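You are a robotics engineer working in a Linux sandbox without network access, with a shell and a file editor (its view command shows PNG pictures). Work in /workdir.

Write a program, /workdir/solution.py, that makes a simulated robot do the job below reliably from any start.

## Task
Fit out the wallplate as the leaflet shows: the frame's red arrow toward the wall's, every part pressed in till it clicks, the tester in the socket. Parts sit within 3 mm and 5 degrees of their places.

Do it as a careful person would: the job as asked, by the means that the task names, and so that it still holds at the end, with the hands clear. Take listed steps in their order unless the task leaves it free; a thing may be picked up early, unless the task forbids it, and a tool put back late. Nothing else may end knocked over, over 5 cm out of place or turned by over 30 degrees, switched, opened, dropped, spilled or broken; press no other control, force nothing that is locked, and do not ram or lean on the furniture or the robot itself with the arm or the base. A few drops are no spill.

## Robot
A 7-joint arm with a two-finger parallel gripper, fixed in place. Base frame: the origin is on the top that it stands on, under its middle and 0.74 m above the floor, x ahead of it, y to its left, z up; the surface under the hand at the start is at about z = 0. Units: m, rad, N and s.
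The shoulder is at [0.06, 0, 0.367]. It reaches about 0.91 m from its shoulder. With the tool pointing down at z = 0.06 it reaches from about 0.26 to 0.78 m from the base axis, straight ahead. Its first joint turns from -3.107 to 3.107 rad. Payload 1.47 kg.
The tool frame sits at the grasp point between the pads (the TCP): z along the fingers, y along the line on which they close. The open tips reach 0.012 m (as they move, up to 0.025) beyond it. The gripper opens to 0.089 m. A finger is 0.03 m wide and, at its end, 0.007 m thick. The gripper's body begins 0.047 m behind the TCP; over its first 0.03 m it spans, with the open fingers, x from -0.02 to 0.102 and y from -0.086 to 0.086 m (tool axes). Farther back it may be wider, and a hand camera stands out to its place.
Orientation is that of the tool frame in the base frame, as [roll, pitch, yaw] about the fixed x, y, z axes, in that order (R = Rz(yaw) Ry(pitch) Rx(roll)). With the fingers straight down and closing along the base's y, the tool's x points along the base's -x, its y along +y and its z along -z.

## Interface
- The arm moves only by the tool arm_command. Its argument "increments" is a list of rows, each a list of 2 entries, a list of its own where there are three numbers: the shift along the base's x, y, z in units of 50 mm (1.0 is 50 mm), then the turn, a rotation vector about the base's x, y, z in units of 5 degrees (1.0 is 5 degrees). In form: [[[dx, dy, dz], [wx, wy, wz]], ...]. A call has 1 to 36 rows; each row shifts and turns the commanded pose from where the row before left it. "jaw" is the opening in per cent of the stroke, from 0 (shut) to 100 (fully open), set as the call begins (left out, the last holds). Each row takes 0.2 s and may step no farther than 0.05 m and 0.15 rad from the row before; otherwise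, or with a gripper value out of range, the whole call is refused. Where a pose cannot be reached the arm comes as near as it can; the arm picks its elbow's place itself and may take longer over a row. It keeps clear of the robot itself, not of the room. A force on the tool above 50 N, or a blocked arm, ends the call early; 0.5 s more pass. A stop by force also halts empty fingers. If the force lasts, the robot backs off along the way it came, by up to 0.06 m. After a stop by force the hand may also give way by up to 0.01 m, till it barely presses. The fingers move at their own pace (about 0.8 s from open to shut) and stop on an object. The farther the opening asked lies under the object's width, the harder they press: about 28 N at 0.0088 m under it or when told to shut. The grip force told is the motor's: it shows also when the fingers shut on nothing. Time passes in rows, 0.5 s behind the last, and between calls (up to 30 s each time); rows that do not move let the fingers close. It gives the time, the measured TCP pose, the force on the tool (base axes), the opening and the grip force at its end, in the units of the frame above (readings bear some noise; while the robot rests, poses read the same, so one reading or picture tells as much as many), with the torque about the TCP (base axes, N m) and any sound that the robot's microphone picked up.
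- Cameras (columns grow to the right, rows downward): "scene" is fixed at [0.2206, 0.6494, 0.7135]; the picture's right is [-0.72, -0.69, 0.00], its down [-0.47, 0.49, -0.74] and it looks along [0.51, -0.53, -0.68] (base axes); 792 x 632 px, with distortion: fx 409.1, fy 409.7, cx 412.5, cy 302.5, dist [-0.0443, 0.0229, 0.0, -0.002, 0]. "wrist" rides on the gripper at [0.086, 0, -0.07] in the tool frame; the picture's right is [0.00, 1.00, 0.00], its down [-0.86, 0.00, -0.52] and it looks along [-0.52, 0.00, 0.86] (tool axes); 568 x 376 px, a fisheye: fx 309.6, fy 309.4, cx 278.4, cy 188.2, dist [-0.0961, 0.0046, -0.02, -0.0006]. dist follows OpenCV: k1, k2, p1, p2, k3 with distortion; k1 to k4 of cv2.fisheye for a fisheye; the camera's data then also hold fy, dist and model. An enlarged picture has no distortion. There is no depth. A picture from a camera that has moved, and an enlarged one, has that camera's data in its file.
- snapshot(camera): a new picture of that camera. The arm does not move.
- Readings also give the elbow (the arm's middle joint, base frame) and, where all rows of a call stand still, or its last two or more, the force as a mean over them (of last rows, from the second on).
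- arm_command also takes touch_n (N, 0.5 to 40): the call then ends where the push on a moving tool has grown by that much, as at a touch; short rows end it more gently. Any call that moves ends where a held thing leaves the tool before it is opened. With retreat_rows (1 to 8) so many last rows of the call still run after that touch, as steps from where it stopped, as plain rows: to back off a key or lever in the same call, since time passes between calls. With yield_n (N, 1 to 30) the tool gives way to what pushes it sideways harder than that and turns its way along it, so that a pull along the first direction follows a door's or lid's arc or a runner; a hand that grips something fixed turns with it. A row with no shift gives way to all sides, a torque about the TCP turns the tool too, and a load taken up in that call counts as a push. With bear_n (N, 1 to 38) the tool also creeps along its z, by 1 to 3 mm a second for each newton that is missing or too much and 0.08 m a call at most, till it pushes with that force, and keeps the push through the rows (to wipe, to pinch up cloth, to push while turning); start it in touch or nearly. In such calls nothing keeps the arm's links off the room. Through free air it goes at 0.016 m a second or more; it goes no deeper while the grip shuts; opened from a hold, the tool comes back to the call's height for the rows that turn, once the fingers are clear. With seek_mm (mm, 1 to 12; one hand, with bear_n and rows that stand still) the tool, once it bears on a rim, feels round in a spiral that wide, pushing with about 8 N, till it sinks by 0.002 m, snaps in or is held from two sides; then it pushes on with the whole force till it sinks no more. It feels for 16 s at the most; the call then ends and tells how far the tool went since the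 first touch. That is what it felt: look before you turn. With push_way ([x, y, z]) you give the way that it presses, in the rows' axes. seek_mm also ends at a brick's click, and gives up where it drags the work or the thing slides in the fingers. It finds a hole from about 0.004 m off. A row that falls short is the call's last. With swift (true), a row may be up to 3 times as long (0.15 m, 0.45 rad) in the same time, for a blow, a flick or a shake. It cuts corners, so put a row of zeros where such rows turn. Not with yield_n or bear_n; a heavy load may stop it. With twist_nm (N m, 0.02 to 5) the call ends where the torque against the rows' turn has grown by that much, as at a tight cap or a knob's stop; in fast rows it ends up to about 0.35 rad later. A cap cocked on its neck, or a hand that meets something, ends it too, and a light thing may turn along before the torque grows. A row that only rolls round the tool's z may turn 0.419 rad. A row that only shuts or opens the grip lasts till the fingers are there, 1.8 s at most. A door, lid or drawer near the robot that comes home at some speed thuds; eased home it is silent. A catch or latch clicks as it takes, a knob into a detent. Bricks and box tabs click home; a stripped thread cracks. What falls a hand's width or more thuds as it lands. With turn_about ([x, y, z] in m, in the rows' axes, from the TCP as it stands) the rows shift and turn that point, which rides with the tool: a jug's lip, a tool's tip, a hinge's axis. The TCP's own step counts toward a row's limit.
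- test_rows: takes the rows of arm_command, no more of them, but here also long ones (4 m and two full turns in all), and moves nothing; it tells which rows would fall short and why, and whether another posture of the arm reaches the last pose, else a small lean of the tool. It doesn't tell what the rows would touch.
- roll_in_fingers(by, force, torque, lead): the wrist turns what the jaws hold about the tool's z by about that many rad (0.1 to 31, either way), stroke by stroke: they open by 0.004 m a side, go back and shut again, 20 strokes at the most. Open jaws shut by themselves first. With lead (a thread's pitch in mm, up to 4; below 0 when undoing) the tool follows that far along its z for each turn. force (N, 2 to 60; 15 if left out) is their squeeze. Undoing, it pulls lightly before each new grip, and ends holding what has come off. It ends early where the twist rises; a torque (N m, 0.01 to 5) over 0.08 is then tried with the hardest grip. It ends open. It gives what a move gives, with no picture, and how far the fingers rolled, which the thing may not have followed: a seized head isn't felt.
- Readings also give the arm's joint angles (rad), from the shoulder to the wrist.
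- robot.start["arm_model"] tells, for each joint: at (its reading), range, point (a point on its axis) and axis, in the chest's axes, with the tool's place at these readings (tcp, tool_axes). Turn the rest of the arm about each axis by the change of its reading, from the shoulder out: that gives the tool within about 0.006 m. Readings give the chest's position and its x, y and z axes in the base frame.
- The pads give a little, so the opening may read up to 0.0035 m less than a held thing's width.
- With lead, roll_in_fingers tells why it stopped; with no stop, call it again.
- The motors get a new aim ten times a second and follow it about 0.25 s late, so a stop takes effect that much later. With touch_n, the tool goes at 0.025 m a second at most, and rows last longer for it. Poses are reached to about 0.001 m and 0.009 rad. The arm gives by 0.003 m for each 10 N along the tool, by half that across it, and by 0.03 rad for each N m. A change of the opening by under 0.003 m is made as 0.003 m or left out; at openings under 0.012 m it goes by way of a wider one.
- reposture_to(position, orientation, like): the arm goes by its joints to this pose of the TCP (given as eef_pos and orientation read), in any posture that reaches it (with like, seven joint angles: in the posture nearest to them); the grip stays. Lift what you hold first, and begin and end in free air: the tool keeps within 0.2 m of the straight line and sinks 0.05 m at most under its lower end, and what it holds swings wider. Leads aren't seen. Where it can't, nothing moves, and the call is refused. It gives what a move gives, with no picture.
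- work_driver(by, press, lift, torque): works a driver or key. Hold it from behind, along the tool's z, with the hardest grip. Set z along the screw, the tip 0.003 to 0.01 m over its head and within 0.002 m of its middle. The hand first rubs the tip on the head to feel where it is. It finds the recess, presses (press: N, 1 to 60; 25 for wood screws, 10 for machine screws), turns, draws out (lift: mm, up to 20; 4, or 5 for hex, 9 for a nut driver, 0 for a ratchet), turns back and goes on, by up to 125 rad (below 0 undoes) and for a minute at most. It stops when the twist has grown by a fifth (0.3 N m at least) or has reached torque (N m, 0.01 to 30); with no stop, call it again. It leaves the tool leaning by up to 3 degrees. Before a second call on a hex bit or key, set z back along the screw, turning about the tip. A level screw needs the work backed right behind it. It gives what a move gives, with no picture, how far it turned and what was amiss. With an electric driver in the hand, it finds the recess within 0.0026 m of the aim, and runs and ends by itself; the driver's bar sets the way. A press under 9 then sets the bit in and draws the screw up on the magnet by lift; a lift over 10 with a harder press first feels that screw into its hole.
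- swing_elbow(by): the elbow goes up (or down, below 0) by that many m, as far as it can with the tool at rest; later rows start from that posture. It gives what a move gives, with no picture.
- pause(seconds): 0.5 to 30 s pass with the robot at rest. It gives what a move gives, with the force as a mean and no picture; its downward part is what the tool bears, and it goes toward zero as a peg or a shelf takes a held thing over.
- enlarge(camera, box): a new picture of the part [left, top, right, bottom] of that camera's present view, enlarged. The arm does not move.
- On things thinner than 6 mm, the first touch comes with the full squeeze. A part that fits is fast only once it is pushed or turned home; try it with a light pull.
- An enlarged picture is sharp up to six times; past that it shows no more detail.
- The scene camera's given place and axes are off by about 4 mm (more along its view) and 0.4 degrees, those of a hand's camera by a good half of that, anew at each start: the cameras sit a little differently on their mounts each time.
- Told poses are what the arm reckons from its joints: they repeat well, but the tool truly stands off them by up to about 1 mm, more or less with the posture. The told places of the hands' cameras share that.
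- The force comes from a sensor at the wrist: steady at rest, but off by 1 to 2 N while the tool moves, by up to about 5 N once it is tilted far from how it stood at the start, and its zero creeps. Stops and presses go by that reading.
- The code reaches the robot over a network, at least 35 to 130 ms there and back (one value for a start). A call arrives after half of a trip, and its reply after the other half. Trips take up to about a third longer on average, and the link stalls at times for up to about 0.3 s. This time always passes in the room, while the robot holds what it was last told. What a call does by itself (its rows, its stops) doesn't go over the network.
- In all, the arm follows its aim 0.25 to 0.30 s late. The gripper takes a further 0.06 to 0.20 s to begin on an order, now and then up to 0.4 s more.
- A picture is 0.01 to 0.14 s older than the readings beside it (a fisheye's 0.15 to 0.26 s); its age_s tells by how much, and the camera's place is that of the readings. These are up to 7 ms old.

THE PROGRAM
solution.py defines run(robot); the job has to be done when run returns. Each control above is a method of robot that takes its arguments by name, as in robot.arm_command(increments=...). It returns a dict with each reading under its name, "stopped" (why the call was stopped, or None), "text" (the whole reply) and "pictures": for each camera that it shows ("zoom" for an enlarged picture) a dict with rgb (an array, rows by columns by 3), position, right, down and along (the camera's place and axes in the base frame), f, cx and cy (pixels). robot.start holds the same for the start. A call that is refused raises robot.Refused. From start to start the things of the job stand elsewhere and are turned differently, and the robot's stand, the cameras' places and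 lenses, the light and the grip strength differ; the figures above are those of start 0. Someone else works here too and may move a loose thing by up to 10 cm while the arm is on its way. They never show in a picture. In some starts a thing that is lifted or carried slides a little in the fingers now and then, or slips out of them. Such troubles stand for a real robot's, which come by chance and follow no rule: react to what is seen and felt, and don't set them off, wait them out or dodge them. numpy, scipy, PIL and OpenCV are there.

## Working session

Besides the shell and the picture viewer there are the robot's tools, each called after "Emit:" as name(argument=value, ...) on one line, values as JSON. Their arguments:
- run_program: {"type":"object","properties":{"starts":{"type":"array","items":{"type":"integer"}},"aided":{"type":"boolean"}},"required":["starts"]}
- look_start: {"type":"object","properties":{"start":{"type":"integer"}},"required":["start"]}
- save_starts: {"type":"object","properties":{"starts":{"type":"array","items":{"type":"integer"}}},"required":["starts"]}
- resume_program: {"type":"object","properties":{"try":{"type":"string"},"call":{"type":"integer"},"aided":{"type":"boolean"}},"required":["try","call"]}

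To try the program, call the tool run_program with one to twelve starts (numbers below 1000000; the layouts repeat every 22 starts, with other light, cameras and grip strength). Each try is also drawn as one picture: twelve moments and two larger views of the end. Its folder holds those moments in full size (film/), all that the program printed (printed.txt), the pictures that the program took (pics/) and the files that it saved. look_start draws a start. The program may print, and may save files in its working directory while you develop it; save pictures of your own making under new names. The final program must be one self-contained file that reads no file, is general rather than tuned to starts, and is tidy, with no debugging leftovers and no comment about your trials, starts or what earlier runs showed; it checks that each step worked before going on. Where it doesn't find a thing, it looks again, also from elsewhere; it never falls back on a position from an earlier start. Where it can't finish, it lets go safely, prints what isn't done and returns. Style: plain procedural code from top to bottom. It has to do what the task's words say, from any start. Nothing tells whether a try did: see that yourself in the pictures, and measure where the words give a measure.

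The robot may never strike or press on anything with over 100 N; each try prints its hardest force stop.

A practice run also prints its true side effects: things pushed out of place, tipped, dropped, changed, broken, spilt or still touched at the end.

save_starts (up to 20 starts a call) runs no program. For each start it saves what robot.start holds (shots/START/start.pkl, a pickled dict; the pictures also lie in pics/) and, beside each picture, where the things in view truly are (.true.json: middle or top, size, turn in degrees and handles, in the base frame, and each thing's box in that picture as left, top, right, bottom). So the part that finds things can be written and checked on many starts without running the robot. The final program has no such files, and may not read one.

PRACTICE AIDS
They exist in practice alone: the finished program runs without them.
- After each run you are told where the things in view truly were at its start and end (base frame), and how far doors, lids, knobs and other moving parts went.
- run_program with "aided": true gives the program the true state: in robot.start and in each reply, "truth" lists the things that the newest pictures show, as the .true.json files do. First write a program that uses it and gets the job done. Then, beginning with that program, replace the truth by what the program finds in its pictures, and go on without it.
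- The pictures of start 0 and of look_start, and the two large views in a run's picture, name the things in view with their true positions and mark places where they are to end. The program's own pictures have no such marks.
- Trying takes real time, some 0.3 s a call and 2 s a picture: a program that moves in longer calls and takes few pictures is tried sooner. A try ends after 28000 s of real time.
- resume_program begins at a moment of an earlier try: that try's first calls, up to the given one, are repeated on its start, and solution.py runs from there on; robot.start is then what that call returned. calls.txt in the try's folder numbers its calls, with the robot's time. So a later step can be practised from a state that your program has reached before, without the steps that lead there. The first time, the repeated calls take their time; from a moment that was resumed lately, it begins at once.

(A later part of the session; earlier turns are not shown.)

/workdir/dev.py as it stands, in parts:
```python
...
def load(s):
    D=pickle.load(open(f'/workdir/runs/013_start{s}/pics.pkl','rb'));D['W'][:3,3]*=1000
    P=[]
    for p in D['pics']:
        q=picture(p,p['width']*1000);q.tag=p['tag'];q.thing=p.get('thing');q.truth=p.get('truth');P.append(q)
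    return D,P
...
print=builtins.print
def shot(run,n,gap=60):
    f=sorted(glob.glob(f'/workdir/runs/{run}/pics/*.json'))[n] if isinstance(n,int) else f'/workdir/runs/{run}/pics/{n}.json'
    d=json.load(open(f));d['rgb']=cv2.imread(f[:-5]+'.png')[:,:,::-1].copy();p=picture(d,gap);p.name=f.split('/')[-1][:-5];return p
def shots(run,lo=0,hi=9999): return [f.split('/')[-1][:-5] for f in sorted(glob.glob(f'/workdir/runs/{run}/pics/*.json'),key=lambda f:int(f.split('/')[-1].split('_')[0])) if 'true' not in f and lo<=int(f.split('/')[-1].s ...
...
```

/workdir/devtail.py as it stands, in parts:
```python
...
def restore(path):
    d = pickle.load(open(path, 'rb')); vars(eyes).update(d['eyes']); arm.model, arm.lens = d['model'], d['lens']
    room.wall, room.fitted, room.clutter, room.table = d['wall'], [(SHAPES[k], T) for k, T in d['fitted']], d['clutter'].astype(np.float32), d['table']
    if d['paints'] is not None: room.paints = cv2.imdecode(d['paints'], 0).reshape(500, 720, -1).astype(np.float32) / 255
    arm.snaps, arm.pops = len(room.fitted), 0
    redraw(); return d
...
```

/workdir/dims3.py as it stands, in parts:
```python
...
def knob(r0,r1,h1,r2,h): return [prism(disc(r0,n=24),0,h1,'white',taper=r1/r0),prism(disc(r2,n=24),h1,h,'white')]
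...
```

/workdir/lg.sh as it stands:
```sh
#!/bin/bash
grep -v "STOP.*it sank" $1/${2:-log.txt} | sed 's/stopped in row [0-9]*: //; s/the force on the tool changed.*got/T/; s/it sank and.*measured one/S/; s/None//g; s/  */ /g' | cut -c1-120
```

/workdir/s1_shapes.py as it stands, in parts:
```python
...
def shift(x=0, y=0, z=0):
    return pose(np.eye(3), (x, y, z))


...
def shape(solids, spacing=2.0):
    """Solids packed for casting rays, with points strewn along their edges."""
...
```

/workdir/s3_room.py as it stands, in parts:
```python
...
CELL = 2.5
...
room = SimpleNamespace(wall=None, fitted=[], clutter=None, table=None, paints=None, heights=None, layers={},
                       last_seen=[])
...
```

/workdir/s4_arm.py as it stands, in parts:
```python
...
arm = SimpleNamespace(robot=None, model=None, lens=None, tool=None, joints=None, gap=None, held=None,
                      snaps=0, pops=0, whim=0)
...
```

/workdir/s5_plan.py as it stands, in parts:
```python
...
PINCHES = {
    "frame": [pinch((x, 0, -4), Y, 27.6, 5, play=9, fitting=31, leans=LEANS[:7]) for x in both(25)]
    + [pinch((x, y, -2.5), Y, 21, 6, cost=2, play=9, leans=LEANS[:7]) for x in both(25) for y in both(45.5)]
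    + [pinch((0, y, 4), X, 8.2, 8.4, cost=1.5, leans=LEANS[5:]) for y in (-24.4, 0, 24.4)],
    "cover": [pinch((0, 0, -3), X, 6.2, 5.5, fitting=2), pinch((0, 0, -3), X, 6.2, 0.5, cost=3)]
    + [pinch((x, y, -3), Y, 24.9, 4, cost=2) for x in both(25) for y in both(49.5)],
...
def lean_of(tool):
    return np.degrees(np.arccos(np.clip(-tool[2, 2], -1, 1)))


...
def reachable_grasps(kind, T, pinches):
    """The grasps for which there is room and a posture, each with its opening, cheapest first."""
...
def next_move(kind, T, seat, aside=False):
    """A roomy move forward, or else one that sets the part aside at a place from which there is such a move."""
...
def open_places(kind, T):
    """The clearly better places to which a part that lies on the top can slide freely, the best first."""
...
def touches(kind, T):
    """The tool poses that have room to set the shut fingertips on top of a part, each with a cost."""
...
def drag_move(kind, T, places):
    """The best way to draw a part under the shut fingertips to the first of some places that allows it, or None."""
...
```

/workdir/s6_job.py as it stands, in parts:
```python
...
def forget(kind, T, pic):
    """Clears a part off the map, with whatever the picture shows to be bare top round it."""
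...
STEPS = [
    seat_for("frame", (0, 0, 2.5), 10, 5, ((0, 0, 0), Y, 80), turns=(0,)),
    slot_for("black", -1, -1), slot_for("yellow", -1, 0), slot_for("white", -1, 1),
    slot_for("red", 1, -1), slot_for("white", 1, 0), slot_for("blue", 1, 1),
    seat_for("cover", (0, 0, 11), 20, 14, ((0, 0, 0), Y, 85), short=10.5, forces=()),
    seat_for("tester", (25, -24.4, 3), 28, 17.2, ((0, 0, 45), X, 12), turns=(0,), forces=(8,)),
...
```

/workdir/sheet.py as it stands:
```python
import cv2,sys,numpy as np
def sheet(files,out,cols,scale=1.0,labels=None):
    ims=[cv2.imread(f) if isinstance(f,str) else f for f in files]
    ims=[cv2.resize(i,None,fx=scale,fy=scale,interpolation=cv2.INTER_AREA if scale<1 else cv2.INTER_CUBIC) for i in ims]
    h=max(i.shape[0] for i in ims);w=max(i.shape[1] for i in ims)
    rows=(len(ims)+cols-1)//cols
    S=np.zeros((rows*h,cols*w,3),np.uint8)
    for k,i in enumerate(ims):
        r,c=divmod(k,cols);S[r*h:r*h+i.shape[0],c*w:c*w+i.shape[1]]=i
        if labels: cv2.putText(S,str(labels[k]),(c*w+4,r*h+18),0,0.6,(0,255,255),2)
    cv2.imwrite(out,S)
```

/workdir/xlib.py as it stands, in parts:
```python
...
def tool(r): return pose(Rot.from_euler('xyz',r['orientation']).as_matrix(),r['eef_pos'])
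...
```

Emit:
run_program(starts=[18,0,1,6,7,8,13,21], aided=true)

```text
start 18: the program ran to its end; ended at 178 s after 122 calls; force stops 0; side effects: none; picture: runs/022_start18/film.png
truly, at the start (base frame, m): grey support frame middle [0.476, 0.387, 0.006], turned 89.0 degrees; white switch module middle [0.36, 0.22, 0.011], turned 47.0 degrees; white switch module middle [0.285, -0.192, 0.011], turned 162.0 degrees; blue dimmer module middle [0.23, 0.153, 0.012], turned -38.0 degrees; yellow bell push module middle [0.596, 0.266, 0.011], turned -132.0 degrees; black aerial module middle [0.613, 0.138, 0.012], turned 11.0 degrees; red socket module middle [0.271, 0.284, 0.011], turned 24.0 degrees; white cover plate middle [0.331, -0.047, 0.006], turned -31.0 degrees; white dimmer knob middle [0.278, 0.072, 0.008], turned 25.0 degrees; orange socket tester middle [0.164, 0.05, 0.011], turned -40.0 degrees; leaflet middle [0.673, -0.02, 0.133], turned -133.0 degrees
truly, at the end (base frame, m): grey support frame middle [0.476, 0.387, 0.006], turned 89.0 degrees; white switch module middle [0.36, 0.22, 0.011], turned 47.0 degrees; white switch module middle [0.285, -0.192, 0.011], turned 162.0 degrees; blue dimmer module middle [0.23, 0.153, 0.012], turned -38.0 degrees; yellow bell push module middle [0.596, 0.266, 0.011], turned -132.0 degrees; black aerial module middle [0.613, 0.138, 0.012], turned 11.0 degrees; red socket module middle [0.271, 0.284, 0.011], turned 24.0 degrees; white cover plate middle [0.331, -0.047, 0.006], turned -31.0 degrees; white dimmer knob middle [0.278, 0.072, 0.008], turned 25.0 degrees; orange socket tester middle [0.313, 0.403, 0.011], turned 31.0 degrees
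END call 122 t 178 cpu 14 @ 122

start 0: the program ran to its end; ended at 146 s after 119 calls; force stops 0; side effects: none; picture: runs/022_start0/film.png
truly, at the start (base frame, m): grey support frame middle [0.365, 0.366, 0.006], turned 55.0 degrees; white switch module middle [0.636, 0.323, 0.011], turned 151.0 degrees; white switch module middle [0.276, 0.04, 0.011], turned -78.0 degrees; blue dimmer module middle [0.567, 0.091, 0.012], turned -8.0 degrees; yellow bell push module middle [0.678, 0.219, 0.011], turned 82.0 degrees; black aerial module middle [0.539, 0.566, 0.012], turned -22.0 degrees; red socket module middle [0.328, 0.244, 0.011], turned 116.0 degrees; white cover plate middle [0.384, -0.144, 0.006], turned -81.0 degrees; white dimmer knob middle [0.376, 0.048, 0.008], turned 77.0 degrees; orange socket tester middle [0.277, 0.179, 0.011], turned -176.0 degrees; leaflet middle [0.709, -0.02, 0.133], turned -137.0 degrees; blue adaptor middle [0.255, -0.184, 0.021], turned -135.0 degrees; pressure gauge middle [0.202, -0.117, 0.023], turned -135.0 degrees; long brown pipe middle [0.202, -0.237, 0.043], turned -135.0 degrees; short brown pipe middle [0.149, -0.184, 0.026], turned -135.0 degrees
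truly, at the end (base frame, m): grey support frame middle [0.365, 0.366, 0.006], turned 55.0 degrees; white switch module middle [0.636, 0.323, 0.011], turned 151.0 degrees; white switch module middle [0.276, 0.04, 0.011], turned -78.0 degrees; blue dimmer module middle [0.567, 0.091, 0.012], turned -8.0 degrees; yellow bell push module middle [0.678, 0.219, 0.011], turned 82.0 degrees; black aerial module middle [0.539, 0.566, 0.012], turned -22.0 degrees; red socket module middle [0.328, 0.244, 0.011], turned 116.0 degrees; white cover plate middle [0.384, -0.144, 0.006], turned -81.0 degrees; white dimmer knob middle [0.458, 0.118, 0.06], turned 83.0 degrees; orange socket tester middle [0.277, 0.179, 0.011], turned -176.0 degrees; pressure gauge middle [0.202, -0.117, 0.023], turned -135.0 degrees; blue adaptor middle [0.255, -0.184, 0.021], turned -135.0 degrees; white test cap middle [0.127, -0.064, 0.013], turned -135.0 degrees; leaflet middle [0.709, -0.02, 0.133], turned -137.0 degrees; short brown pipe middle [0.149, -0.184, 0.026], turned -135.0 degrees; long brown pipe middle [0.202, -0.237, 0.043], turned -135.0 degrees
END call 119 t 146 cpu 9 @ 119

start 1: the program ran to its end; ended at 77 s after 63 calls; force stops 0; side effects: none; picture: runs/022_start1/film.png
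truly, at the start (base frame, m): grey support frame middle [0.723, 0.287, 0.006], turned -140.0 degrees; white switch module middle [0.497, 0.341, 0.011], turned 164.0 degrees; white switch module middle [0.385, 0.199, 0.011], turned -57.0 degrees; blue dimmer module middle [0.281, 0.219, 0.012], turned 117.0 degrees; yellow bell push module middle [0.655, 0.388, 0.011], turned 62.0 degrees; black aerial module middle [0.423, 0.26, 0.012], turned -6.0 degrees; red socket module middle [0.52, 0.514, 0.011], turned 96.0 degrees; white cover plate middle [0.463, -0.02, 0.006], turned -7.0 degrees; white dimmer knob middle [0.288, -0.026, 0.008], turned 3.0 degrees; orange socket tester middle [0.664, 0.119, 0.011], turned 116.0 degrees
truly, at the end (base frame, m): grey support frame middle [0.723, 0.287, 0.006], turned -140.0 degrees; white switch module middle [0.497, 0.341, 0.011], turned 164.0 degrees; white switch module middle [0.385, 0.199, 0.011], turned -57.0 degrees; blue dimmer module middle [0.281, 0.219, 0.012], turned 117.0 degrees; yellow bell push module middle [0.655, 0.388, 0.011], turned 62.0 degrees; black aerial module middle [0.423, 0.26, 0.012], turned -6.0 degrees; red socket module middle [0.52, 0.514, 0.011], turned 96.0 degrees; white cover plate middle [0.463, -0.02, 0.006], turned -7.0 degrees; white dimmer knob middle [0.288, -0.026, 0.008], turned 3.0 degrees; orange socket tester middle [0.664, 0.119, 0.011], turned 116.0 degrees; pressure gauge middle [0.272, -0.117, 0.023], turned -135.0 degrees; white test cap middle [0.198, -0.064, 0.013], turned -135.0 degrees; blue adaptor middle [0.325, -0.184, 0.021], turned -135.0 degrees; short brown pipe middle [0.219, -0.184, 0.026], turned -135.0 degrees; orange strainer washer middle [0.17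, -0.134, 0.008], turned -135.0 degrees; long brown pipe middle [0.272, -0.237, 0.043], turned -135.0 degrees
Traceback (most recent call last):
  File "solution.py", line 1760, in run
    try: (experiment if 'experiment' in globals() else real_run)(robot)
         ~~~~~~~~~~~~~~~~~~~~~~~~~~~~~~~~~~~~~~~~~~~~~~~~~~~~~~~^^^^^^^
  File "solution.py", line 1709, in experiment
    pick('knob', T, options[0])
                    ~~~~~~~^^^
IndexError: list index out of range
 @ 63
END call 63 t 76 cpu 7 @ 63

start 6: the program ran to its end; ended at 80 s after 68 calls; force stops 0; side effects: none; picture: runs/022_start6/film.png
truly, at the start (base frame, m): grey support frame middle [0.684, 0.371, 0.006], turned 144.0 degrees; white switch module middle [0.648, 0.056, 0.011], turned -6.0 degrees; white switch module middle [0.231, -0.011, 0.011], turned 122.0 degrees; blue dimmer module middle [0.383, 0.232, 0.012], turned -75.0 degrees; yellow bell push module middle [0.824, 0.273, 0.011], turned -71.0 degrees; black aerial module middle [0.477, 0.361, 0.012], turned -85.0 degrees; red socket module middle [0.583, 0.312, 0.011], turned 178.0 degrees; white cover plate middle [0.453, -0.037, 0.006], turned -117.0 degrees; white dimmer knob middle [0.323, -0.08, 0.008], turned -53.0 degrees; orange socket tester middle [0.316, 0.065, 0.011], turned 176.0 degrees; leaflet middle [0.734, -0.061, 0.133], turned -136.0 degrees; pressure gauge middle [0.237, -0.152, 0.023], turned -135.0 degrees; blue adaptor middle [0.29, -0.219, 0.021], turned -135.0 degrees; long brown pipe middle [0.237, -0.272, 0.043], turned -135.0 degrees; white test cap middle [0.163, -0.099, 0.013], turned -135.0 degrees; short brown pipe middle [0.184, -0.219, 0.026], turned -135.0 degrees
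truly, at the end (base frame, m): grey support frame middle [0.684, 0.371, 0.006], turned 144.0 degrees; white switch module middle [0.648, 0.056, 0.011], turned -6.0 degrees; white switch module middle [0.231, -0.011, 0.011], turned 122.0 degrees; blue dimmer module middle [0.383, 0.232, 0.012], turned -75.0 degrees; yellow bell push module middle [0.824, 0.273, 0.011], turned -71.0 degrees; black aerial module middle [0.477, 0.361, 0.012], turned -85.0 degrees; red socket module middle [0.583, 0.312, 0.011], turned 178.0 degrees; white cover plate middle [0.453, -0.037, 0.006], turned -117.0 degrees; white dimmer knob middle [0.323, -0.08, 0.008], turned -53.0 degrees; orange socket tester middle [0.316, 0.065, 0.011], turned 176.0 degrees; pressure gauge middle [0.237, -0.152, 0.023], turned -135.0 degrees; blue adaptor middle [0.29, -0.219, 0.021], turned -135.0 degrees; white test cap middle [0.163, -0.099, 0.013], turned -135.0 degrees; short brown pipe middle [0.184, -0.219, 0.026], turned -135.0 degrees; long brown pipe middle [0.237, -0.272, 0.043], turned -135.0 degrees; brown union tail middle [-0.007, -0.255, 0.018], turned -135.0 degrees
Traceback (most recent call last):
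  File "solution.py", line 1760, in run
    try: (experiment if 'experiment' in globals() else real_run)(robot)
         ~~~~~~~~~~~~~~~~~~~~~~~~~~~~~~~~~~~~~~~~~~~~~~~~~~~~~~~^^^^^^^
  File "solution.py", line 1709, in experiment
    pick('knob', T, options[0])
                    ~~~~~~~^^^
IndexError: list index out of range
 @ 68
END call 68 t 80 cpu 6 @ 68

start 7: the program ran to its end; ended at 89 s after 69 calls; force stops 0; side effects: none; picture: runs/022_start7/film.png
truly, at the start (base frame, m): grey support frame middle [0.684, 0.297, 0.006], turned -141.0 degrees; white switch module middle [0.534, 0.557, 0.011], turned -163.0 degrees; white switch module middle [0.287, 0.128, 0.011], turned -98.0 degrees; blue dimmer module middle [0.357, 0.233, 0.012], turned -128.0 degrees; yellow bell push module middle [0.663, 0.43, 0.011], turned 133.0 degrees; black aerial module middle [0.547, 0.442, 0.012], turned -129.0 degrees; red socket module middle [0.651, 0.135, 0.011], turned 0.0 degrees; white cover plate middle [0.409, -0.026, 0.006], turned -110.0 degrees; white dimmer knob middle [0.358, -0.158, 0.008], turned 180.0 degrees; orange socket tester middle [0.421, 0.302, 0.011], turned 127.0 degrees; leaflet middle [0.703, -0.024, 0.133], turned -135.0 degrees
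truly, at the end (base frame, m): grey support frame middle [0.684, 0.297, 0.006], turned -141.0 degrees; white switch module middle [0.534, 0.557, 0.011], turned -163.0 degrees; white switch module middle [0.287, 0.128, 0.011], turned -98.0 degrees; blue dimmer module middle [0.357, 0.233, 0.012], turned -128.0 degrees; yellow bell push module middle [0.663, 0.43, 0.011], turned 133.0 degrees; black aerial module middle [0.547, 0.442, 0.012], turned -129.0 degrees; red socket module middle [0.651, 0.135, 0.011], turned 0.0 degrees; white cover plate middle [0.409, -0.026, 0.006], turned -110.0 degrees; white dimmer knob middle [0.358, -0.158, 0.008], turned 180.0 degrees; orange socket tester middle [0.421, 0.302, 0.011], turned 127.0 degrees; blue adaptor middle [0.255, -0.184, 0.021], turned -135.0 degrees; pressure gauge middle [0.202, -0.117, 0.023], turned -135.0 degrees; long brown pipe middle [0.202, -0.237, 0.043], turned -135.0 degrees; short brown pipe middle [0.149, -0.184, 0.026], turned -135.0 degrees; white test cap middle [0.127, -0.064, 0.013], turned -135.0 degrees; orange strainer washer middle [0.099, -0.134, 0.008], turned -135.0 degrees
Traceback (most recent call last):
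  File "solution.py", line 1760, in run
    try: (experiment if 'experiment' in globals() else real_run)(robot)
         ~~~~~~~~~~~~~~~~~~~~~~~~~~~~~~~~~~~~~~~~~~~~~~~~~~~~~~~^^^^^^^
  File "solution.py", line 1709, in experiment
    pick('knob', T, options[0])
    ~~~~^^^^^^^^^^^^^^^^^^^^^^^
  File "solution.py", line 1426, in pick
    travel(backed(grasp.tool, BACK_OFF), grasp.joints)
    ~~~~~~^^^^^^^^^^^^^^^^^^^^^^^^^^^^^^^^^^^^^^^^^^^^
  File "solution.py", line 918, in travel
    raise RuntimeError("the arm fell short of its aim")
RuntimeError: the arm fell short of its aim
 @ 69
END call 69 t 89 cpu 7 @ 69

start 8: the program ran to its end; ended at 154 s after 125 calls; force stops 0; side effects: none; picture: runs/022_start8/film.png
truly, at the start (base frame, m): grey support frame middle [0.774, 0.251, 0.006], turned -49.0 degrees; white switch module middle [0.742, 0.373, 0.011], turned 167.0 degrees; white switch module middle [0.508, 0.037, 0.011], turned -29.0 degrees; blue dimmer module middle [0.45, 0.317, 0.012], turned -53.0 degrees; yellow bell push module middle [0.644, 0.289, 0.011], turned -52.0 degrees; black aerial module middle [0.641, 0.386, 0.012], turned -60.0 degrees; red socket module middle [0.406, 0.376, 0.011], turned 108.0 degrees; white cover plate middle [0.402, -0.079, 0.006], turned 146.0 degrees; white dimmer knob middle [0.387, 0.094, 0.008], turned -75.0 degrees; orange socket tester middle [0.38, 0.213, 0.011], turned -59.0 degrees; pressure gauge middle [0.272, -0.117, 0.023], turned -135.0 degrees; leaflet middle [0.791, -0.002, 0.133], turned -136.0 degrees; white test cap middle [0.198, -0.064, 0.013], turned -135.0 degrees; blue adaptor middle [0.325, -0.184, 0.021], turned -135.0 degrees
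truly, at the end (base frame, m): grey support frame middle [0.774, 0.251, 0.006], turned -49.0 degrees; white switch module middle [0.742, 0.373, 0.011], turned 167.0 degrees; white switch module middle [0.508, 0.037, 0.011], turned -29.0 degrees; blue dimmer module middle [0.45, 0.317, 0.012], turned -53.0 degrees; yellow bell push module middle [0.644, 0.289, 0.011], turned -52.0 degrees; black aerial module middle [0.641, 0.386, 0.012], turned -60.0 degrees; red socket module middle [0.406, 0.376, 0.011], turned 108.0 degrees; white cover plate middle [0.402, -0.079, 0.006], turned 146.0 degrees; white dimmer knob middle [0.528, 0.117, 0.06], turned -67.0 degrees; orange socket tester middle [0.38, 0.213, 0.011], turned -59.0 degrees; leaflet middle [0.791, -0.002, 0.133], turned -136.0 degrees; pressure gauge middle [0.272, -0.117, 0.023], turned -135.0 degrees; blue adaptor middle [0.325, -0.184, 0.021], turned -135.0 degrees; white test cap middle [0.198, -0.064, 0.013], turned -135.0 degrees; long brown pipe middle [0.272, -0.237, 0.043], turned -135.0 degrees; short brown pipe middle [0.219, -0.184, 0.026], turned -135.0 degrees
END call 125 t 154 cpu 9 @ 125

start 13: the program ran to its end; ended at 82 s after 67 calls; force stops 0; side effects: none; picture: runs/022_start13/film.png
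truly, at the start (base frame, m): grey support frame middle [0.667, 0.198, 0.006], turned -43.0 degrees; white switch module middle [0.69, 0.332, 0.011], turned -125.0 degrees; white switch module middle [0.399, -0.051, 0.011], turned 75.0 degrees; blue dimmer module middle [0.432, 0.315, 0.012], turned 136.0 degrees; yellow bell push module middle [0.47, 0.263, 0.011], turned 45.0 degrees; black aerial module middle [0.562, 0.454, 0.012], turned -40.0 degrees; red socket module middle [0.603, 0.278, 0.011], turned -155.0 degrees; white cover plate middle [0.328, -0.154, 0.006], turned -42.0 degrees; white dimmer knob middle [0.345, -0.018, 0.008], turned -4.0 degrees; orange socket tester middle [0.317, 0.058, 0.011], turned 23.0 degrees; leaflet middle [0.633, -0.15, 0.133], turned -138.0 degrees; blue adaptor middle [0.255, -0.254, 0.021], turned -135.0 degrees; pressure gauge middle [0.202, -0.187, 0.023], turned -135.0 degrees; long brown pipe middle [0.202, -0.308, 0.043], turned -135.0 degrees; short brown pipe middle [0.149, -0.254, 0.026], turned -135.0 degrees; white test cap middle [0.127, -0.134, 0.013], turned -135.0 degrees
truly, at the end (base frame, m): grey support frame middle [0.667, 0.198, 0.006], turned -43.0 degrees; white switch module middle [0.69, 0.332, 0.011], turned -125.0 degrees; white switch module middle [0.399, -0.051, 0.011], turned 75.0 degrees; blue dimmer module middle [0.432, 0.315, 0.012], turned 136.0 degrees; yellow bell push module middle [0.47, 0.263, 0.011], turned 45.0 degrees; black aerial module middle [0.562, 0.454, 0.012], turned -40.0 degrees; red socket module middle [0.603, 0.278, 0.011], turned -155.0 degrees; white cover plate middle [0.328, -0.154, 0.006], turned -42.0 degrees; white dimmer knob middle [0.345,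 -0.018, 0.008], turned -4.0 degrees; orange socket tester middle [0.317, 0.058, 0.011], turned 23.0 degrees; pressure gauge middle [0.202, -0.187, 0.023], turned -135.0 degrees; white test cap middle [0.127, -0.134, 0.013], turned -135.0 degrees; blue adaptor middle [0.255, -0.254, 0.021], turned -135.0 degrees; short brown pipe middle [0.149, -0.254, 0.026], turned -135.0 degrees; long brown pipe middle [0.202, -0.308, 0.043], turned -135.0 degrees; leaflet middle [0.633, -0.15, 0.133], turned -138.0 degrees
Traceback (most recent call last):
  File "solution.py", line 1760, in run
    try: (experiment if 'experiment' in globals() else real_run)(robot)
         ~~~~~~~~~~~~~~~~~~~~~~~~~~~~~~~~~~~~~~~~~~~~~~~~~~~~~~~^^^^^^^
  File "solution.py", line 1709, in experiment
    pick('knob', T, options[0])
                    ~~~~~~~^^^
IndexError: list index out of range
 @ 67
END call 67 t 82 cpu 7 @ 67

start 21: the program ran to its end; ended at 83 s after 66 calls; force stops 0; side effects: none; picture: runs/022_start21/film.png
truly, at the start (base frame, m): grey support frame middle [0.238, -0.689, 0.006], turned -77.0 degrees; white switch module middle [0.353, -0.608, 0.011], turned 105.0 degrees; white switch module middle [0.296, -0.223, 0.011], turned 104.0 degrees; blue dimmer module middle [0.2, -0.324, 0.012], turned 65.0 degrees; yellow bell push module middle [0.502, -0.585, 0.011], turned -18.0 degrees; black aerial module middle [0.404, -0.524, 0.012], turned 27.0 degrees; red socket module middle [0.26, -0.42, 0.011], turned -180.0 degrees; white cover plate middle [-0.018, -0.409, 0.006], turned 141.0 degrees; white dimmer knob middle [0.057, -0.19, 0.008], turned 147.0 degrees; orange socket tester middle [0.125, -0.287, 0.011], turned 12.0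 degrees; leaflet middle [-0.035, -0.693, 0.133], turned 134.0 degrees; blue adaptor middle [-0.184, -0.255, 0.021], turned 135.0 degrees; pressure gauge middle [-0.117, -0.202, 0.023], turned 135.0 degrees; long brown pipe middle [-0.237, -0.202, 0.043], turned 135.0 degrees
truly, at the end (base frame, m): grey support frame middle [0.238, -0.689, 0.006], turned -77.0 degrees; white switch module middle [0.353, -0.608, 0.011], turned 105.0 degrees; white switch module middle [0.296, -0.223, 0.011], turned 104.0 degrees; blue dimmer module middle [0.2, -0.324, 0.012], turned 65.0 degrees; yellow bell push module middle [0.502, -0.585, 0.011], turned -18.0 degrees; black aerial module middle [0.404, -0.524, 0.012], turned 27.0 degrees; red socket module middle [0.26, -0.42, 0.011], turned -180.0 degrees; white cover plate middle [-0.018, -0.409, 0.006], turned 141.0 degrees; white dimmer knob middle [0.057, -0.19, 0.008], turned 147.0 degrees; orange socket tester middle [0.125, -0.287, 0.011], turned 12.0 degrees; white test cap middle [-0.064, -0.127, 0.013], turned 135.0 degrees; pressure gauge middle [-0.117, -0.202, 0.023], turned 135.0 degrees; blue adaptor middle [-0.184, -0.255, 0.021], turned 135.0 degrees; orange strainer washer middle [-0.134, -0.099, 0.008], turned 135.0 degrees; short brown pipe middle [-0.184, -0.148, 0.026], turned 135.0 degrees; long brown pipe middle [-0.237, -0.202, 0.043], turned 135.0 degrees
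Traceback (most recent call last):
  File "solution.py", line 1760, in run
    try: (experiment if 'experiment' in globals() else real_run)(robot)
         ~~~~~~~~~~~~~~~~~~~~~~~~~~~~~~~~~~~~~~~~~~~~~~~~~~~~~~~^^^^^^^
  File "solution.py", line 1709, in experiment
    pick('knob', T, options[0])
                    ~~~~~~~^^^
IndexError: list index out of range
 @ 66
END call 66 t 83 cpu 6 @ 66
```

```bash
cd /workdir && for s in 18 6 7; do ./lg.sh runs/022_start$s; done; tail -5 runs/022_start7/calls.txt; cat > t32.py <<'E'
from dev import *
ims=[]
for s in (0,8):
    d=pickle.load(open(f'runs/022_start{s}/knob.pkl','rb'))
    ims+=[cv2.resize(p.rgb[:,:,::-1],(400,400),interpolation=cv2.INTER_AREA) for p in d['pics']+d['near']]
sheet(ims,'tmp/a.png',4)
E
python3 t32.py
```

```text
wall [423.7 113.1 52.5] [ 0.05 -0.06 -134.98] 0.37 0.51 [ 0.1 -1.1 0.3] [ 0.18 -0.18 -0.02]
 survey 8
STEP 0 frame call 58 t 66 cpu 5
 identify tester tester 0.81 [171.6 58.8 11.1] [ 86. -31. -31.]
 margin 28
 cost 9.5
 move False 1.7 lean 30 30 gap [214. 101. 11.]
 down [ 0.1 -0.2 -1.1]
 dragged [ 0.3 -0.2 -1.2]
 identify tester tester 0.73 [212.3 99.8 11.1] [ 86. -31. -31.]
 margin 26
 cost 4.5
 move False 4.5 lean 30 30 gap 48 [306. 414. 11.]
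 last 0.77 [ 0.7 -0.1 0. ]
 picked 38.0 of 38 [1.2 0.3 0.6] bias [ 0.8 0.2 -0. ] [-0. -0.4 -0.2] 0.86
 hold 0.81 [-0.6 0.1 0.2] [-0. 0.4 -0. ]
 set [-0.1 -0.2 -0.1]
 identify tester tester 0.79 [305.1 413.5 11.1] [88. 24. 24.]
 margin 29
 cost 4.5
 move True 4.5 lean 45 45 gap 54 [389. 113. 56.]
 last 0.87 [-0.5 0.6 0. ]
 picked 38.0 of 38 [-0.2 0.1 -0.1] bias [-1.1 0.2 1.4] [ 0.1 1.2 -0.2] 0.85
would insert
 hold 0.84 [ 0.2 -0.1 0.6] [0.1 0.1 0.1]
 set [-0.3 0.5 -0.2]
END call 122 t 178 cpu 14
wall [530.5 148.7 52.6] [ 0.02 -0.02 -134.94] 0.42 0.61 [ 0.8 -0.9 2.6] [-0.02 0.1 -0.39]
 survey 8
STEP 0 frame call 61 t 69 cpu 5
 identify knob knob 0.0 [ 376. -300.7 10.1] [ 36. 107. 105.]
 identify knob knob 0.88 [322.6 -79.7 0.1] [0. 0. 2.]
 margin 30
Traceback (most recent call last):
 File "solution.py", line 1760, in run
 try: (experiment if 'experiment' in globals() else real_run)(robot)
 ~~~~~~~~~~~~~~~~~~~~~~~~~~~~~~~~~~~~~~~~~~~~~~~~~~~~~~~^^^^^^^
 File "solution.py", line 1709, in experiment
 pick('knob', T, options[0])
 ~~~~~~~^^^
IndexError: list index out of range

END call 68 t 80 cpu 6
wall [494.7 184.6 52.5] [ 0.01 -0.1 -135.05] 0.47 0.57 [-0.6 -3.3 -0.7] [0.07 0.17 0.19]
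 survey 8
STEP 0 frame call 59 t 69 cpu 5
 identify knob knob 0.91 [ 357.9 -158. 0.1] [0. 0. 3.]
 margin 30
 REFUSED 65 reposture_to it found no way there; nothing moved
 REFUSED 68 reposture_to it found no way there; nothing moved
Traceback (most recent call last):
 File "solution.py", line 1760, in run
 try: (experiment if 'experiment' in globals() else real_run)(robot)
 ~~~~~~~~~~~~~~~~~~~~~~~~~~~~~~~~~~~~~~~~~~~~~~~~~~~~~~~^^^^^^^
 File "solution.py", line 1709, in experiment
 pick('knob', T, options[0])
 ~~~~^^^^^^^^^^^^^^^^^^^^^^^
 File "solution.py", line 1426, in pick
 travel(backed(grasp.tool, BACK_OFF), grasp.joints)
 ~~~~~~^^^^^^^^^^^^^^^^^^^^^^^^^^^^^^^^^^^^^^^^^^^^
 File "solution.py", line 918, in travel
 raise RuntimeError("the arm fell short of its aim")
RuntimeError: the arm fell short of its aim

END call 69 t 89 cpu 7
63 76.9 s arm_command
64 78.6 s reposture_to
65 84.6 s arm_command
66 86.2 s reposture_to
67 88.7 s arm_command
```

View /workdir/tmp/a.png

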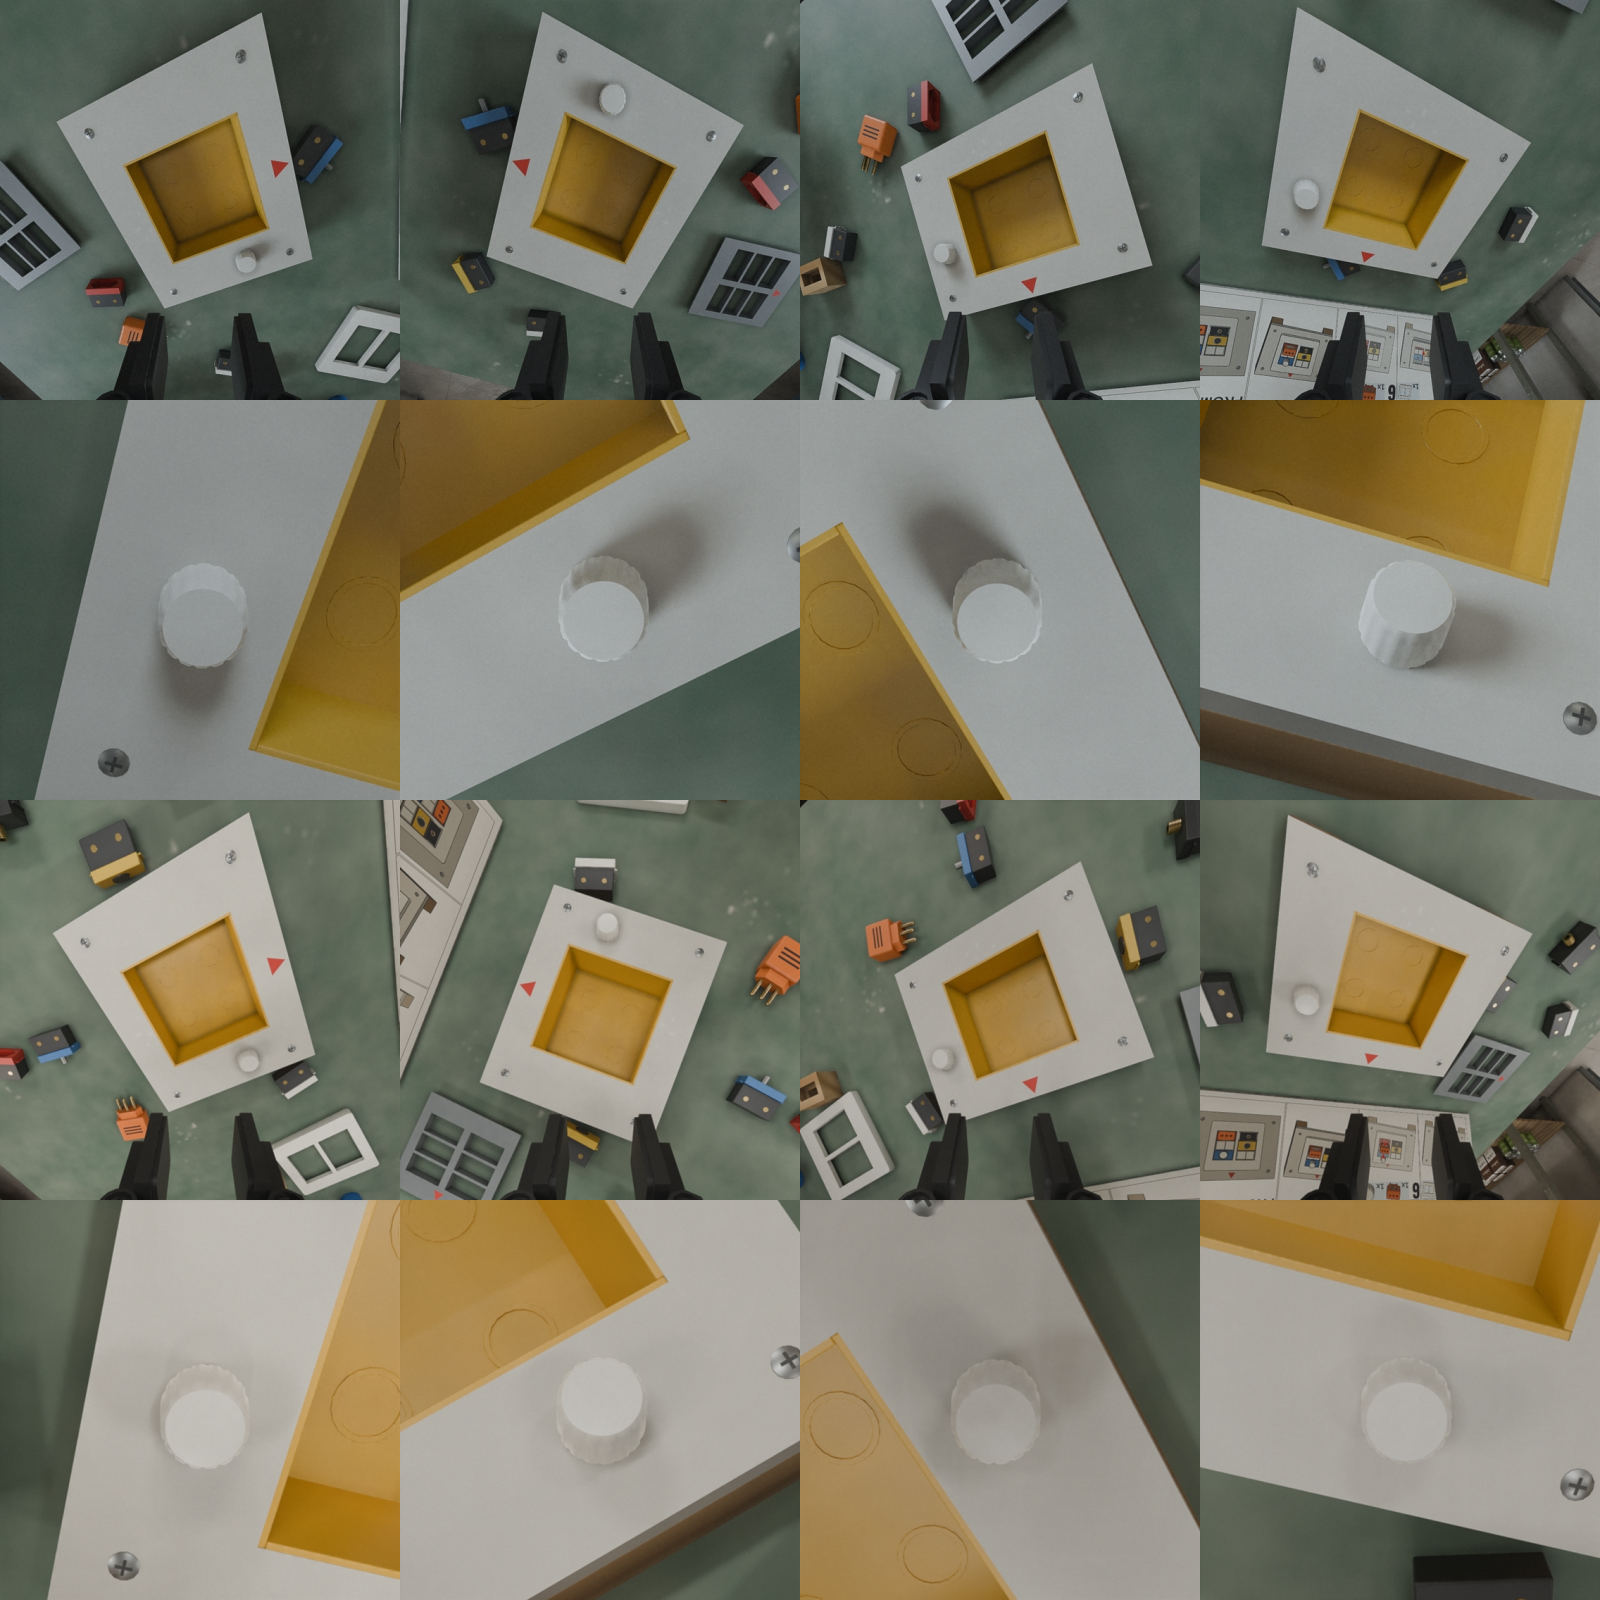

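```bash
cd /workdir && cat > t33.py <<'E'
from dev import *
for s,T in ((6,shift(322.6,-79.7,0.1)),(7,shift(357.9,-158,0.1))):
    run=f'022_start{s}';restore(f'runs/{run}/state0.pkl');arm.joints=np.array([0,0,0,1.5,0,1.5,0.])
    forget('knob',T,shot(run,[n for n in shots(run) if 'zoom' in n][-1]))
    o=reachable_grasps('knob',T,PINCHES['knob']);print(s,len(o))
    for g in o[:3]+[g for g in o if lean_of(g.tool)>40][:3]: print(round(g.cost,1),round(lean_of(g.tool)),g.joints.round(2),g.tool[:3,2].round(2),g.tool[:3,0].round(2))
    i,j=int((T[0,3]+300)/CELL),int((T[1,3]+900)/CELL);h=room.heights[i-40:i+41:4,j-40:j+41:4][::-1,::-1]
    for r in h: print(' '.join('%3d'%v if v else '  .' for v in r))
E
python3 t33.py; grep -h REFUSED runs/02[01]_*/log.txt | wc -l;  grep -h "fell short" runs/02[01]_*/log.txt | wc -l
```

```text
6 0
 40  32  65  50  26   .   .   .   .   .  32  21   .   .   .   .   .   .   .   .   .
 21  32  40  40  32  21  16   .   .  40  26   .   .   .   .   .   .   .   .   .   .
  .   .  21  32  40  32  26  65  50  32  21   .   .   .   .   .   .   .   .   .   .
  .   .   .   .  21  32  50  50  40  26   .   .   .   .   .   .   .   .   .   .   .
  .   .   .   .   .   .  21  32  32  21   .   .   .   .   .   .   .   .   .   .   .
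  .   .   .   .   .   .   .   .  16   .   .   .   .   .   .   .   .   .   .   .   .
  .   .   .   .   .   .   .   .   .   .   .   .   .   .   .   .   .   .   .   .   .
  .   .   .   .   .   .   .   .   .   .   .   .   .   .   .   .   .   .   .   .   .
  .   .   .   .   .   .   .   .   .   .   .   .   .   .   .   .   .   .   .   .   .
  .   .   .   .   .   .   .   .   .   .   .   .   .   .   .   .   .   .   .   .   .
  .   .   .   .   .   .  65  65  50   .   .   .   .   .   .   .   .   .   .   .   .
  .   .   .   .   .  65  65  65  50   .   .   .   .   .   .   .   .   .   .   .   .
  .   .   .   .   .  50  65  80  80  65  40   .   .   .   .   .   .   .   .   .   .
  .   .   .   .   .  40  50  65  65  50  40   .   .   .   .   .   .   .   .   .   .
  .   .   .   .   .   .  40  50  50  40   .   .   .   .   .   .   .   .   .   .   .
  .   .   .   .   .   .   .  40  40   .   .   .   .   .   .   .   .   .   .   .   .
  .   .   .   .   .   .   .   .   .   .   .   .   .   .   .   .   .   .   .   .   .
  .   .   .   .  40   .   .   .   .   .   .   .   .   .   .   .   .   .   .   .   .
  .   .  65  50  40  26   .   .   .   .   .   .   .   .   .   . 100 100  80  65   .
  .  40  65  65  40  32   .   .   .   .   .   .   .   .   .   .  80 100  80  65   .
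  .  32  40  40  32  21   .   .   .   .   .   .   .   .   .   .  65  80  65  65  21
7 45
0.2 15 [-0.49  0.29 -0.    2.42  0.01  0.7   0.02] [-0.22  0.13 -0.97] [ 0.84 -0.48 -0.26]
0.3 15 [-0.44  0.27  0.02  2.45 -0.18  0.67 -0.26] [-0.26  0.   -0.97] [ 0.97 -0.   -0.26]
0.3 15 [-0.6   0.27  0.03  2.45  0.18  0.66  0.32] [-0.13  0.22 -0.97] [ 0.48 -0.84 -0.26]
2.4 45 [ 0.01  0.48  0.02  2.33 -0.81  1.    2.81] [-0.35 -0.61 -0.71] [-0.35 -0.61  0.71]
2.4 45 [ 0.04  0.8   0.3   2.88  1.07 -1.18  0.48] [ 0.35 -0.61 -0.71] [ 0.35 -0.61  0.71]
 26  21  21   .   .   .   .   .   .   .   .   .   .   .   .   .   .   .   .   .   .
 40  32  26  26  21   .   .   .   .   .   .   .   .   .   .   .   .   .   .   .   .
 32  40  40  32  21   .   .   .   .   .   .   .   .   .   .   .   .   .   .   .   .
  .   .  40  32   .   .   .   .   .   .   .   .   .   .   .   .   .   .   .   .   .
  .   .  32  26   .   .   .   .   .   .   .   .   .   .   .   .   .   .   .   .   .
  .   .  32  21   .   .   .   .   .   .   .   .   .   .   .   .   .   .   .   .   .
  .   .  26   .   .   .   .   .   .   .   .   .   .   .   .   .   .   .   .   .   .
  .  32  26   .   .   .   .   .   .   .   .   .   .   .   .   .   .   .   .   .   .
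  .  32  16   .   .   .   .   .   .   .   .   .   .   .   .   .   .   .   .   .   .
 32  26   .   .   .   .   .   .   .   .   .   .   .   .   .   .   .   .   .   .   .
 32  21   .   .   .   .   .   .   .   .   .   .   .   .   .   .   .   .   .   .   .
 32  16   .   .   .   .   .   .   .   .   .   .   .   .   .   .   .   .   .   .   .
 26   .   .   .   .   .   .   .   .   .   .   .   .   .   .   .   .   .   .   8   .
  .   .   .   .   .   .   .   .   .   .   .   .   .   .   .   .   .   .   .   .   .
  .   .   .   .   .   .   .   .   .   .   .   .   .   .   .   .   .   .   .   .   .
  .   .   .   .   .   .   .   .   .   .   .   .   .   .   .   .   .   .   .   .   .
  .   .   .   .   .   .   .   .   .   .   .   .   .   .   .   .   .   .   .   .   .
  .   .   .   .   .   .   .   .   .   .   .   .   .   .   .   .   .   .   .   .   .
  .   .   .   .   .   .   .   .   .   .   .   .   .   .   .   .   .   .   .   .   .
  .   .   .   .   .   .   .   .   .   .   .  80  65  50   .   .   .   .   .   .   .
  .   .   .   .   .   .   .   .   .   .   .  80  65  50  40   .   .   .   .   .   .
48
3
```

```bash
cd /workdir && python3 - <<'E'
from dev import *
run='022_start6';S=shots(run);print(S)
ims=[cv2.resize(cv2.imread(f'runs/{run}/pics/{n}.png'),(600,400) if 'wrist' in n else (400,400)) for n in S[-10:]]
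ims=[np.pad(i,((0,0),(0,600-i.shape[1]),(0,0))) for i in ims]
sheet([ims[i] for i in (0,1,2,6,8,9)],'tmp/a.png',3)
E
```

```text
['000_wrist', '000_scene', '011_wrist', '013_zoom', '017_zoom', '024_zoom', '034_zoom', '039_zoom', '047_wrist', '051_wrist', '054_wrist', '059_wrist', '063_wrist', '066_wrist', '070_wrist', '073_wrist', '078_zoom', '082_zoom']
```

View /workdir/tmp/a.png

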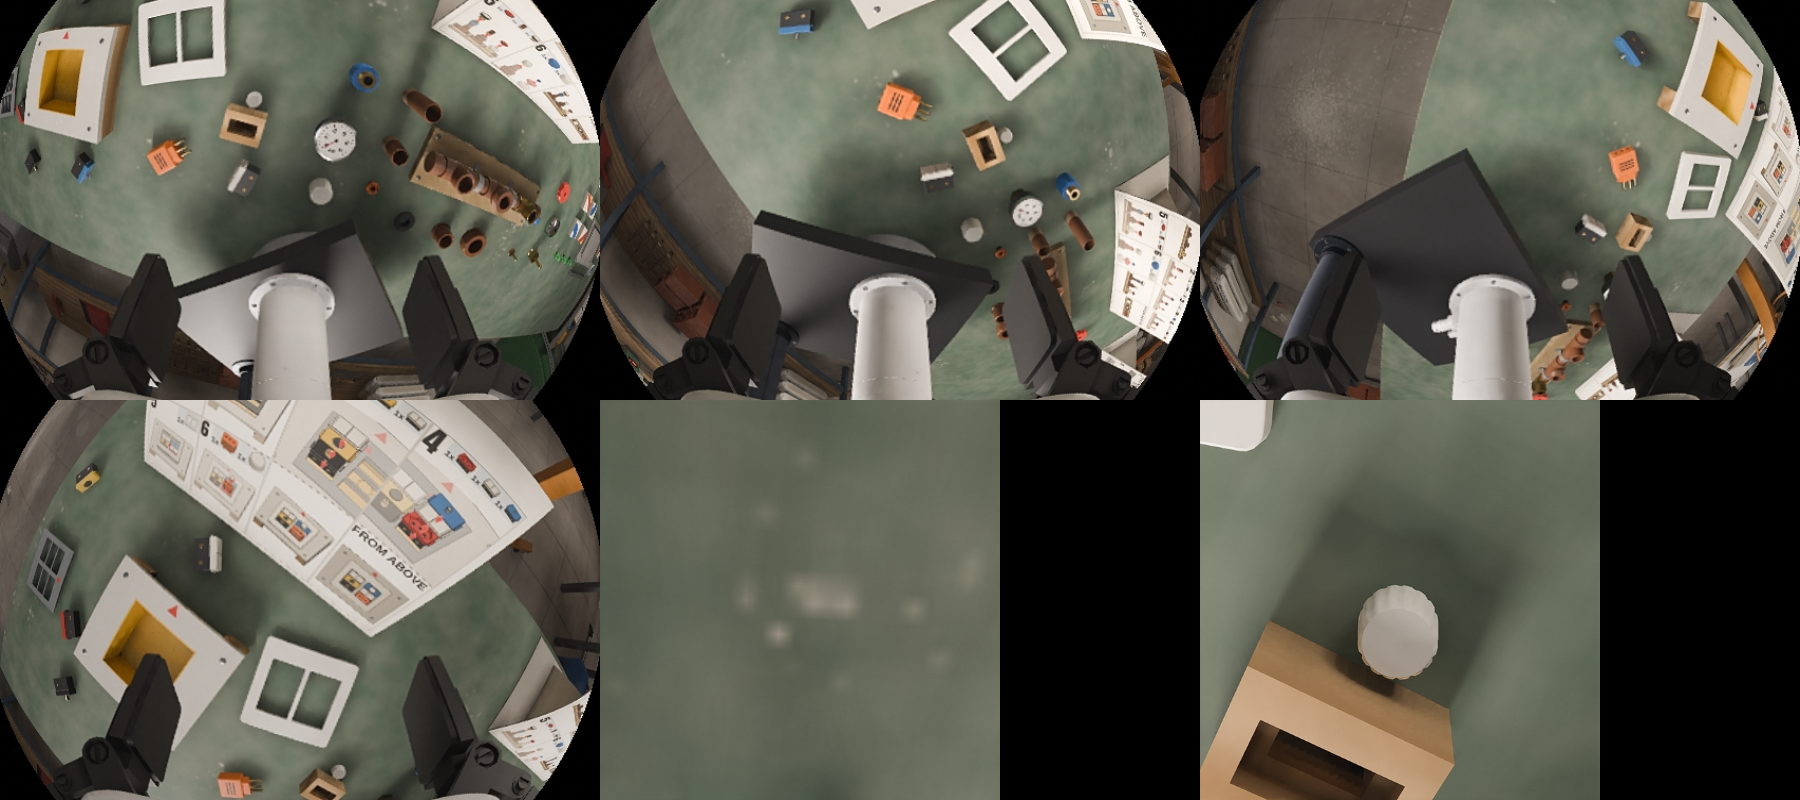

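```bash
cd /workdir && cat > t33.py <<'E'
from dev import *
for s,T in ((6,shift(322.6,-79.7,0.1)),):
    run=f'022_start{s}';restore(f'runs/{run}/state0.pkl');arm.joints=np.array([0,0,0,1.5,0,1.5,0.])
    forget('knob',T,shot(run,[n for n in shots(run) if 'zoom' in n][-1]))
    i,j=int((T[0,3]+300)/CELL+.5),int((T[1,3]+900)/CELL+.5);h=room.heights[i-14:i+9,j-10:j+15][::-1,::-1]
    for r in h: print(' '.join('%3d'%v if v else '  .' for v in r))
    mv=next_move('knob',T,STEPS[9]);print(mv and mv.cost)
    P=open_places('knob',T);print(np.round(P[:4]));print(len(touches('knob',T)))
    d=drag_move('knob',T,P);print('drag',d and (round(d.cost,1),lean_of(d.run[1]).round(),d.run[1][:3,1].round(2),d.goal[:3,3].round()))
E
python3 t33.py
```

```text
  .   .   .   .   .   .   .   .   .   .   .   .   .   .   .   .   .   .   .   .   .   .   .   .   .
  .   .   .   .   .   .   .   .   .   .   .   .   .   .   .   .   .   .   .   .   .   .   .   .   .
  .   .   .   .   .   .   .   .   .   .   .   .   .   .   .   .   .   .   .   .   .   .   .   .   .
  .   .   .   .   .   .   .   .   .   .   .   .   .   .   .   .   .   .   .   .   .   .   .   .   .
  .   .   .   .   .   .   .   .   .   .   .   .   .   .   .   .   .   .   .   .   .   .   .   .   .
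  .  50  40  40   .   .   .   .   .   .   .   .   .   .   .   .   .   .   .   .   .   .   .   .   .
 50  50  50  50  40   .   .   .   .   .   .   .   .   .   .   .   .   .   .   .   .   .   .   .   .
 50  50  50  50  50  50   .   .   .   .   .   .   .   .   .   .   .   .   .   .   .   .   .   .   .
 65  65  65  50  50  50  50   .   .   .   .   .   .   .   .   .   .   .   .   .   .   .   .   .   .
 65  65  65  65  50  50  50  50   .   .   .   .   .   .   .   .   .   .   .   .   .   .   .   .   .
 65  65  65  65  50  50  50  50   .   .   .   .   .   .   .   .   .   .   .   .   .   .   .   .   .
 65  65  65  65  50  50  50  50   .   .   .   .   .   .   .   .   .   .   .   .   .   .   .   .   .
 65  65  65  65  65  50  50  50   .   .   .   .   .   .   .   .   .   .   .   .   .   .   .   .   .
 65  65  65  65  65  50  50  50   .   .   .   .   .   .   .   .   .   .   .   .   .   .   .   .   .
 65  65  65  65  65  65  50  50  50   .   .   .   .   .   .   .   .   .   .   .   .   .   .   .   .
 65  65  65  65  65  65  65  50  50  65   .   .   .   .   .   .   .   .   .   .   .   .   .   .   .
 65  65  80  80  80  80  80  80  65  65  65  65  65  50  40   .   .   .   .   .   .   .   .   .   .
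 65  65  80  80  80  80  80  80  65  65  65  65  65  50  50  40   .   .   .   .   .   .   .   .   .
 65  65  80  80  80  80  80  65  65  65  65  65  50  50  50  40  32   .   .   .   .   .   .   .   .
 65  65  65  80  80  80  65  65  65  65  65  50  50  50  50  40  32   .   .   .   .   .   .   .   .
 65  65  65  65  65  65  65  65  65  65  50  50  50  50  40  40   .   .   .   .   .   .   .   .   .
 65  65  65  65  65  65  65  65  65  50  50  50  50  40  40   .   .   .   .   .   .   .   .   .   .
 50  65  65  65  65  65  65  65  50  50  50  50  40  40   .   .   .   .   .   .   .   .   .   .   .
13.13885294282186
[[ 368. -158.    8.]
 [ 360. -145.    8.]
 [ 386. -143.    8.]
 [ 353. -132.    8.]]
77
drag (np.float64(2.0), np.float64(42.0), array([ 0.57, -0.48, -0.67]), array([ 368., -158.,    0.]))
```

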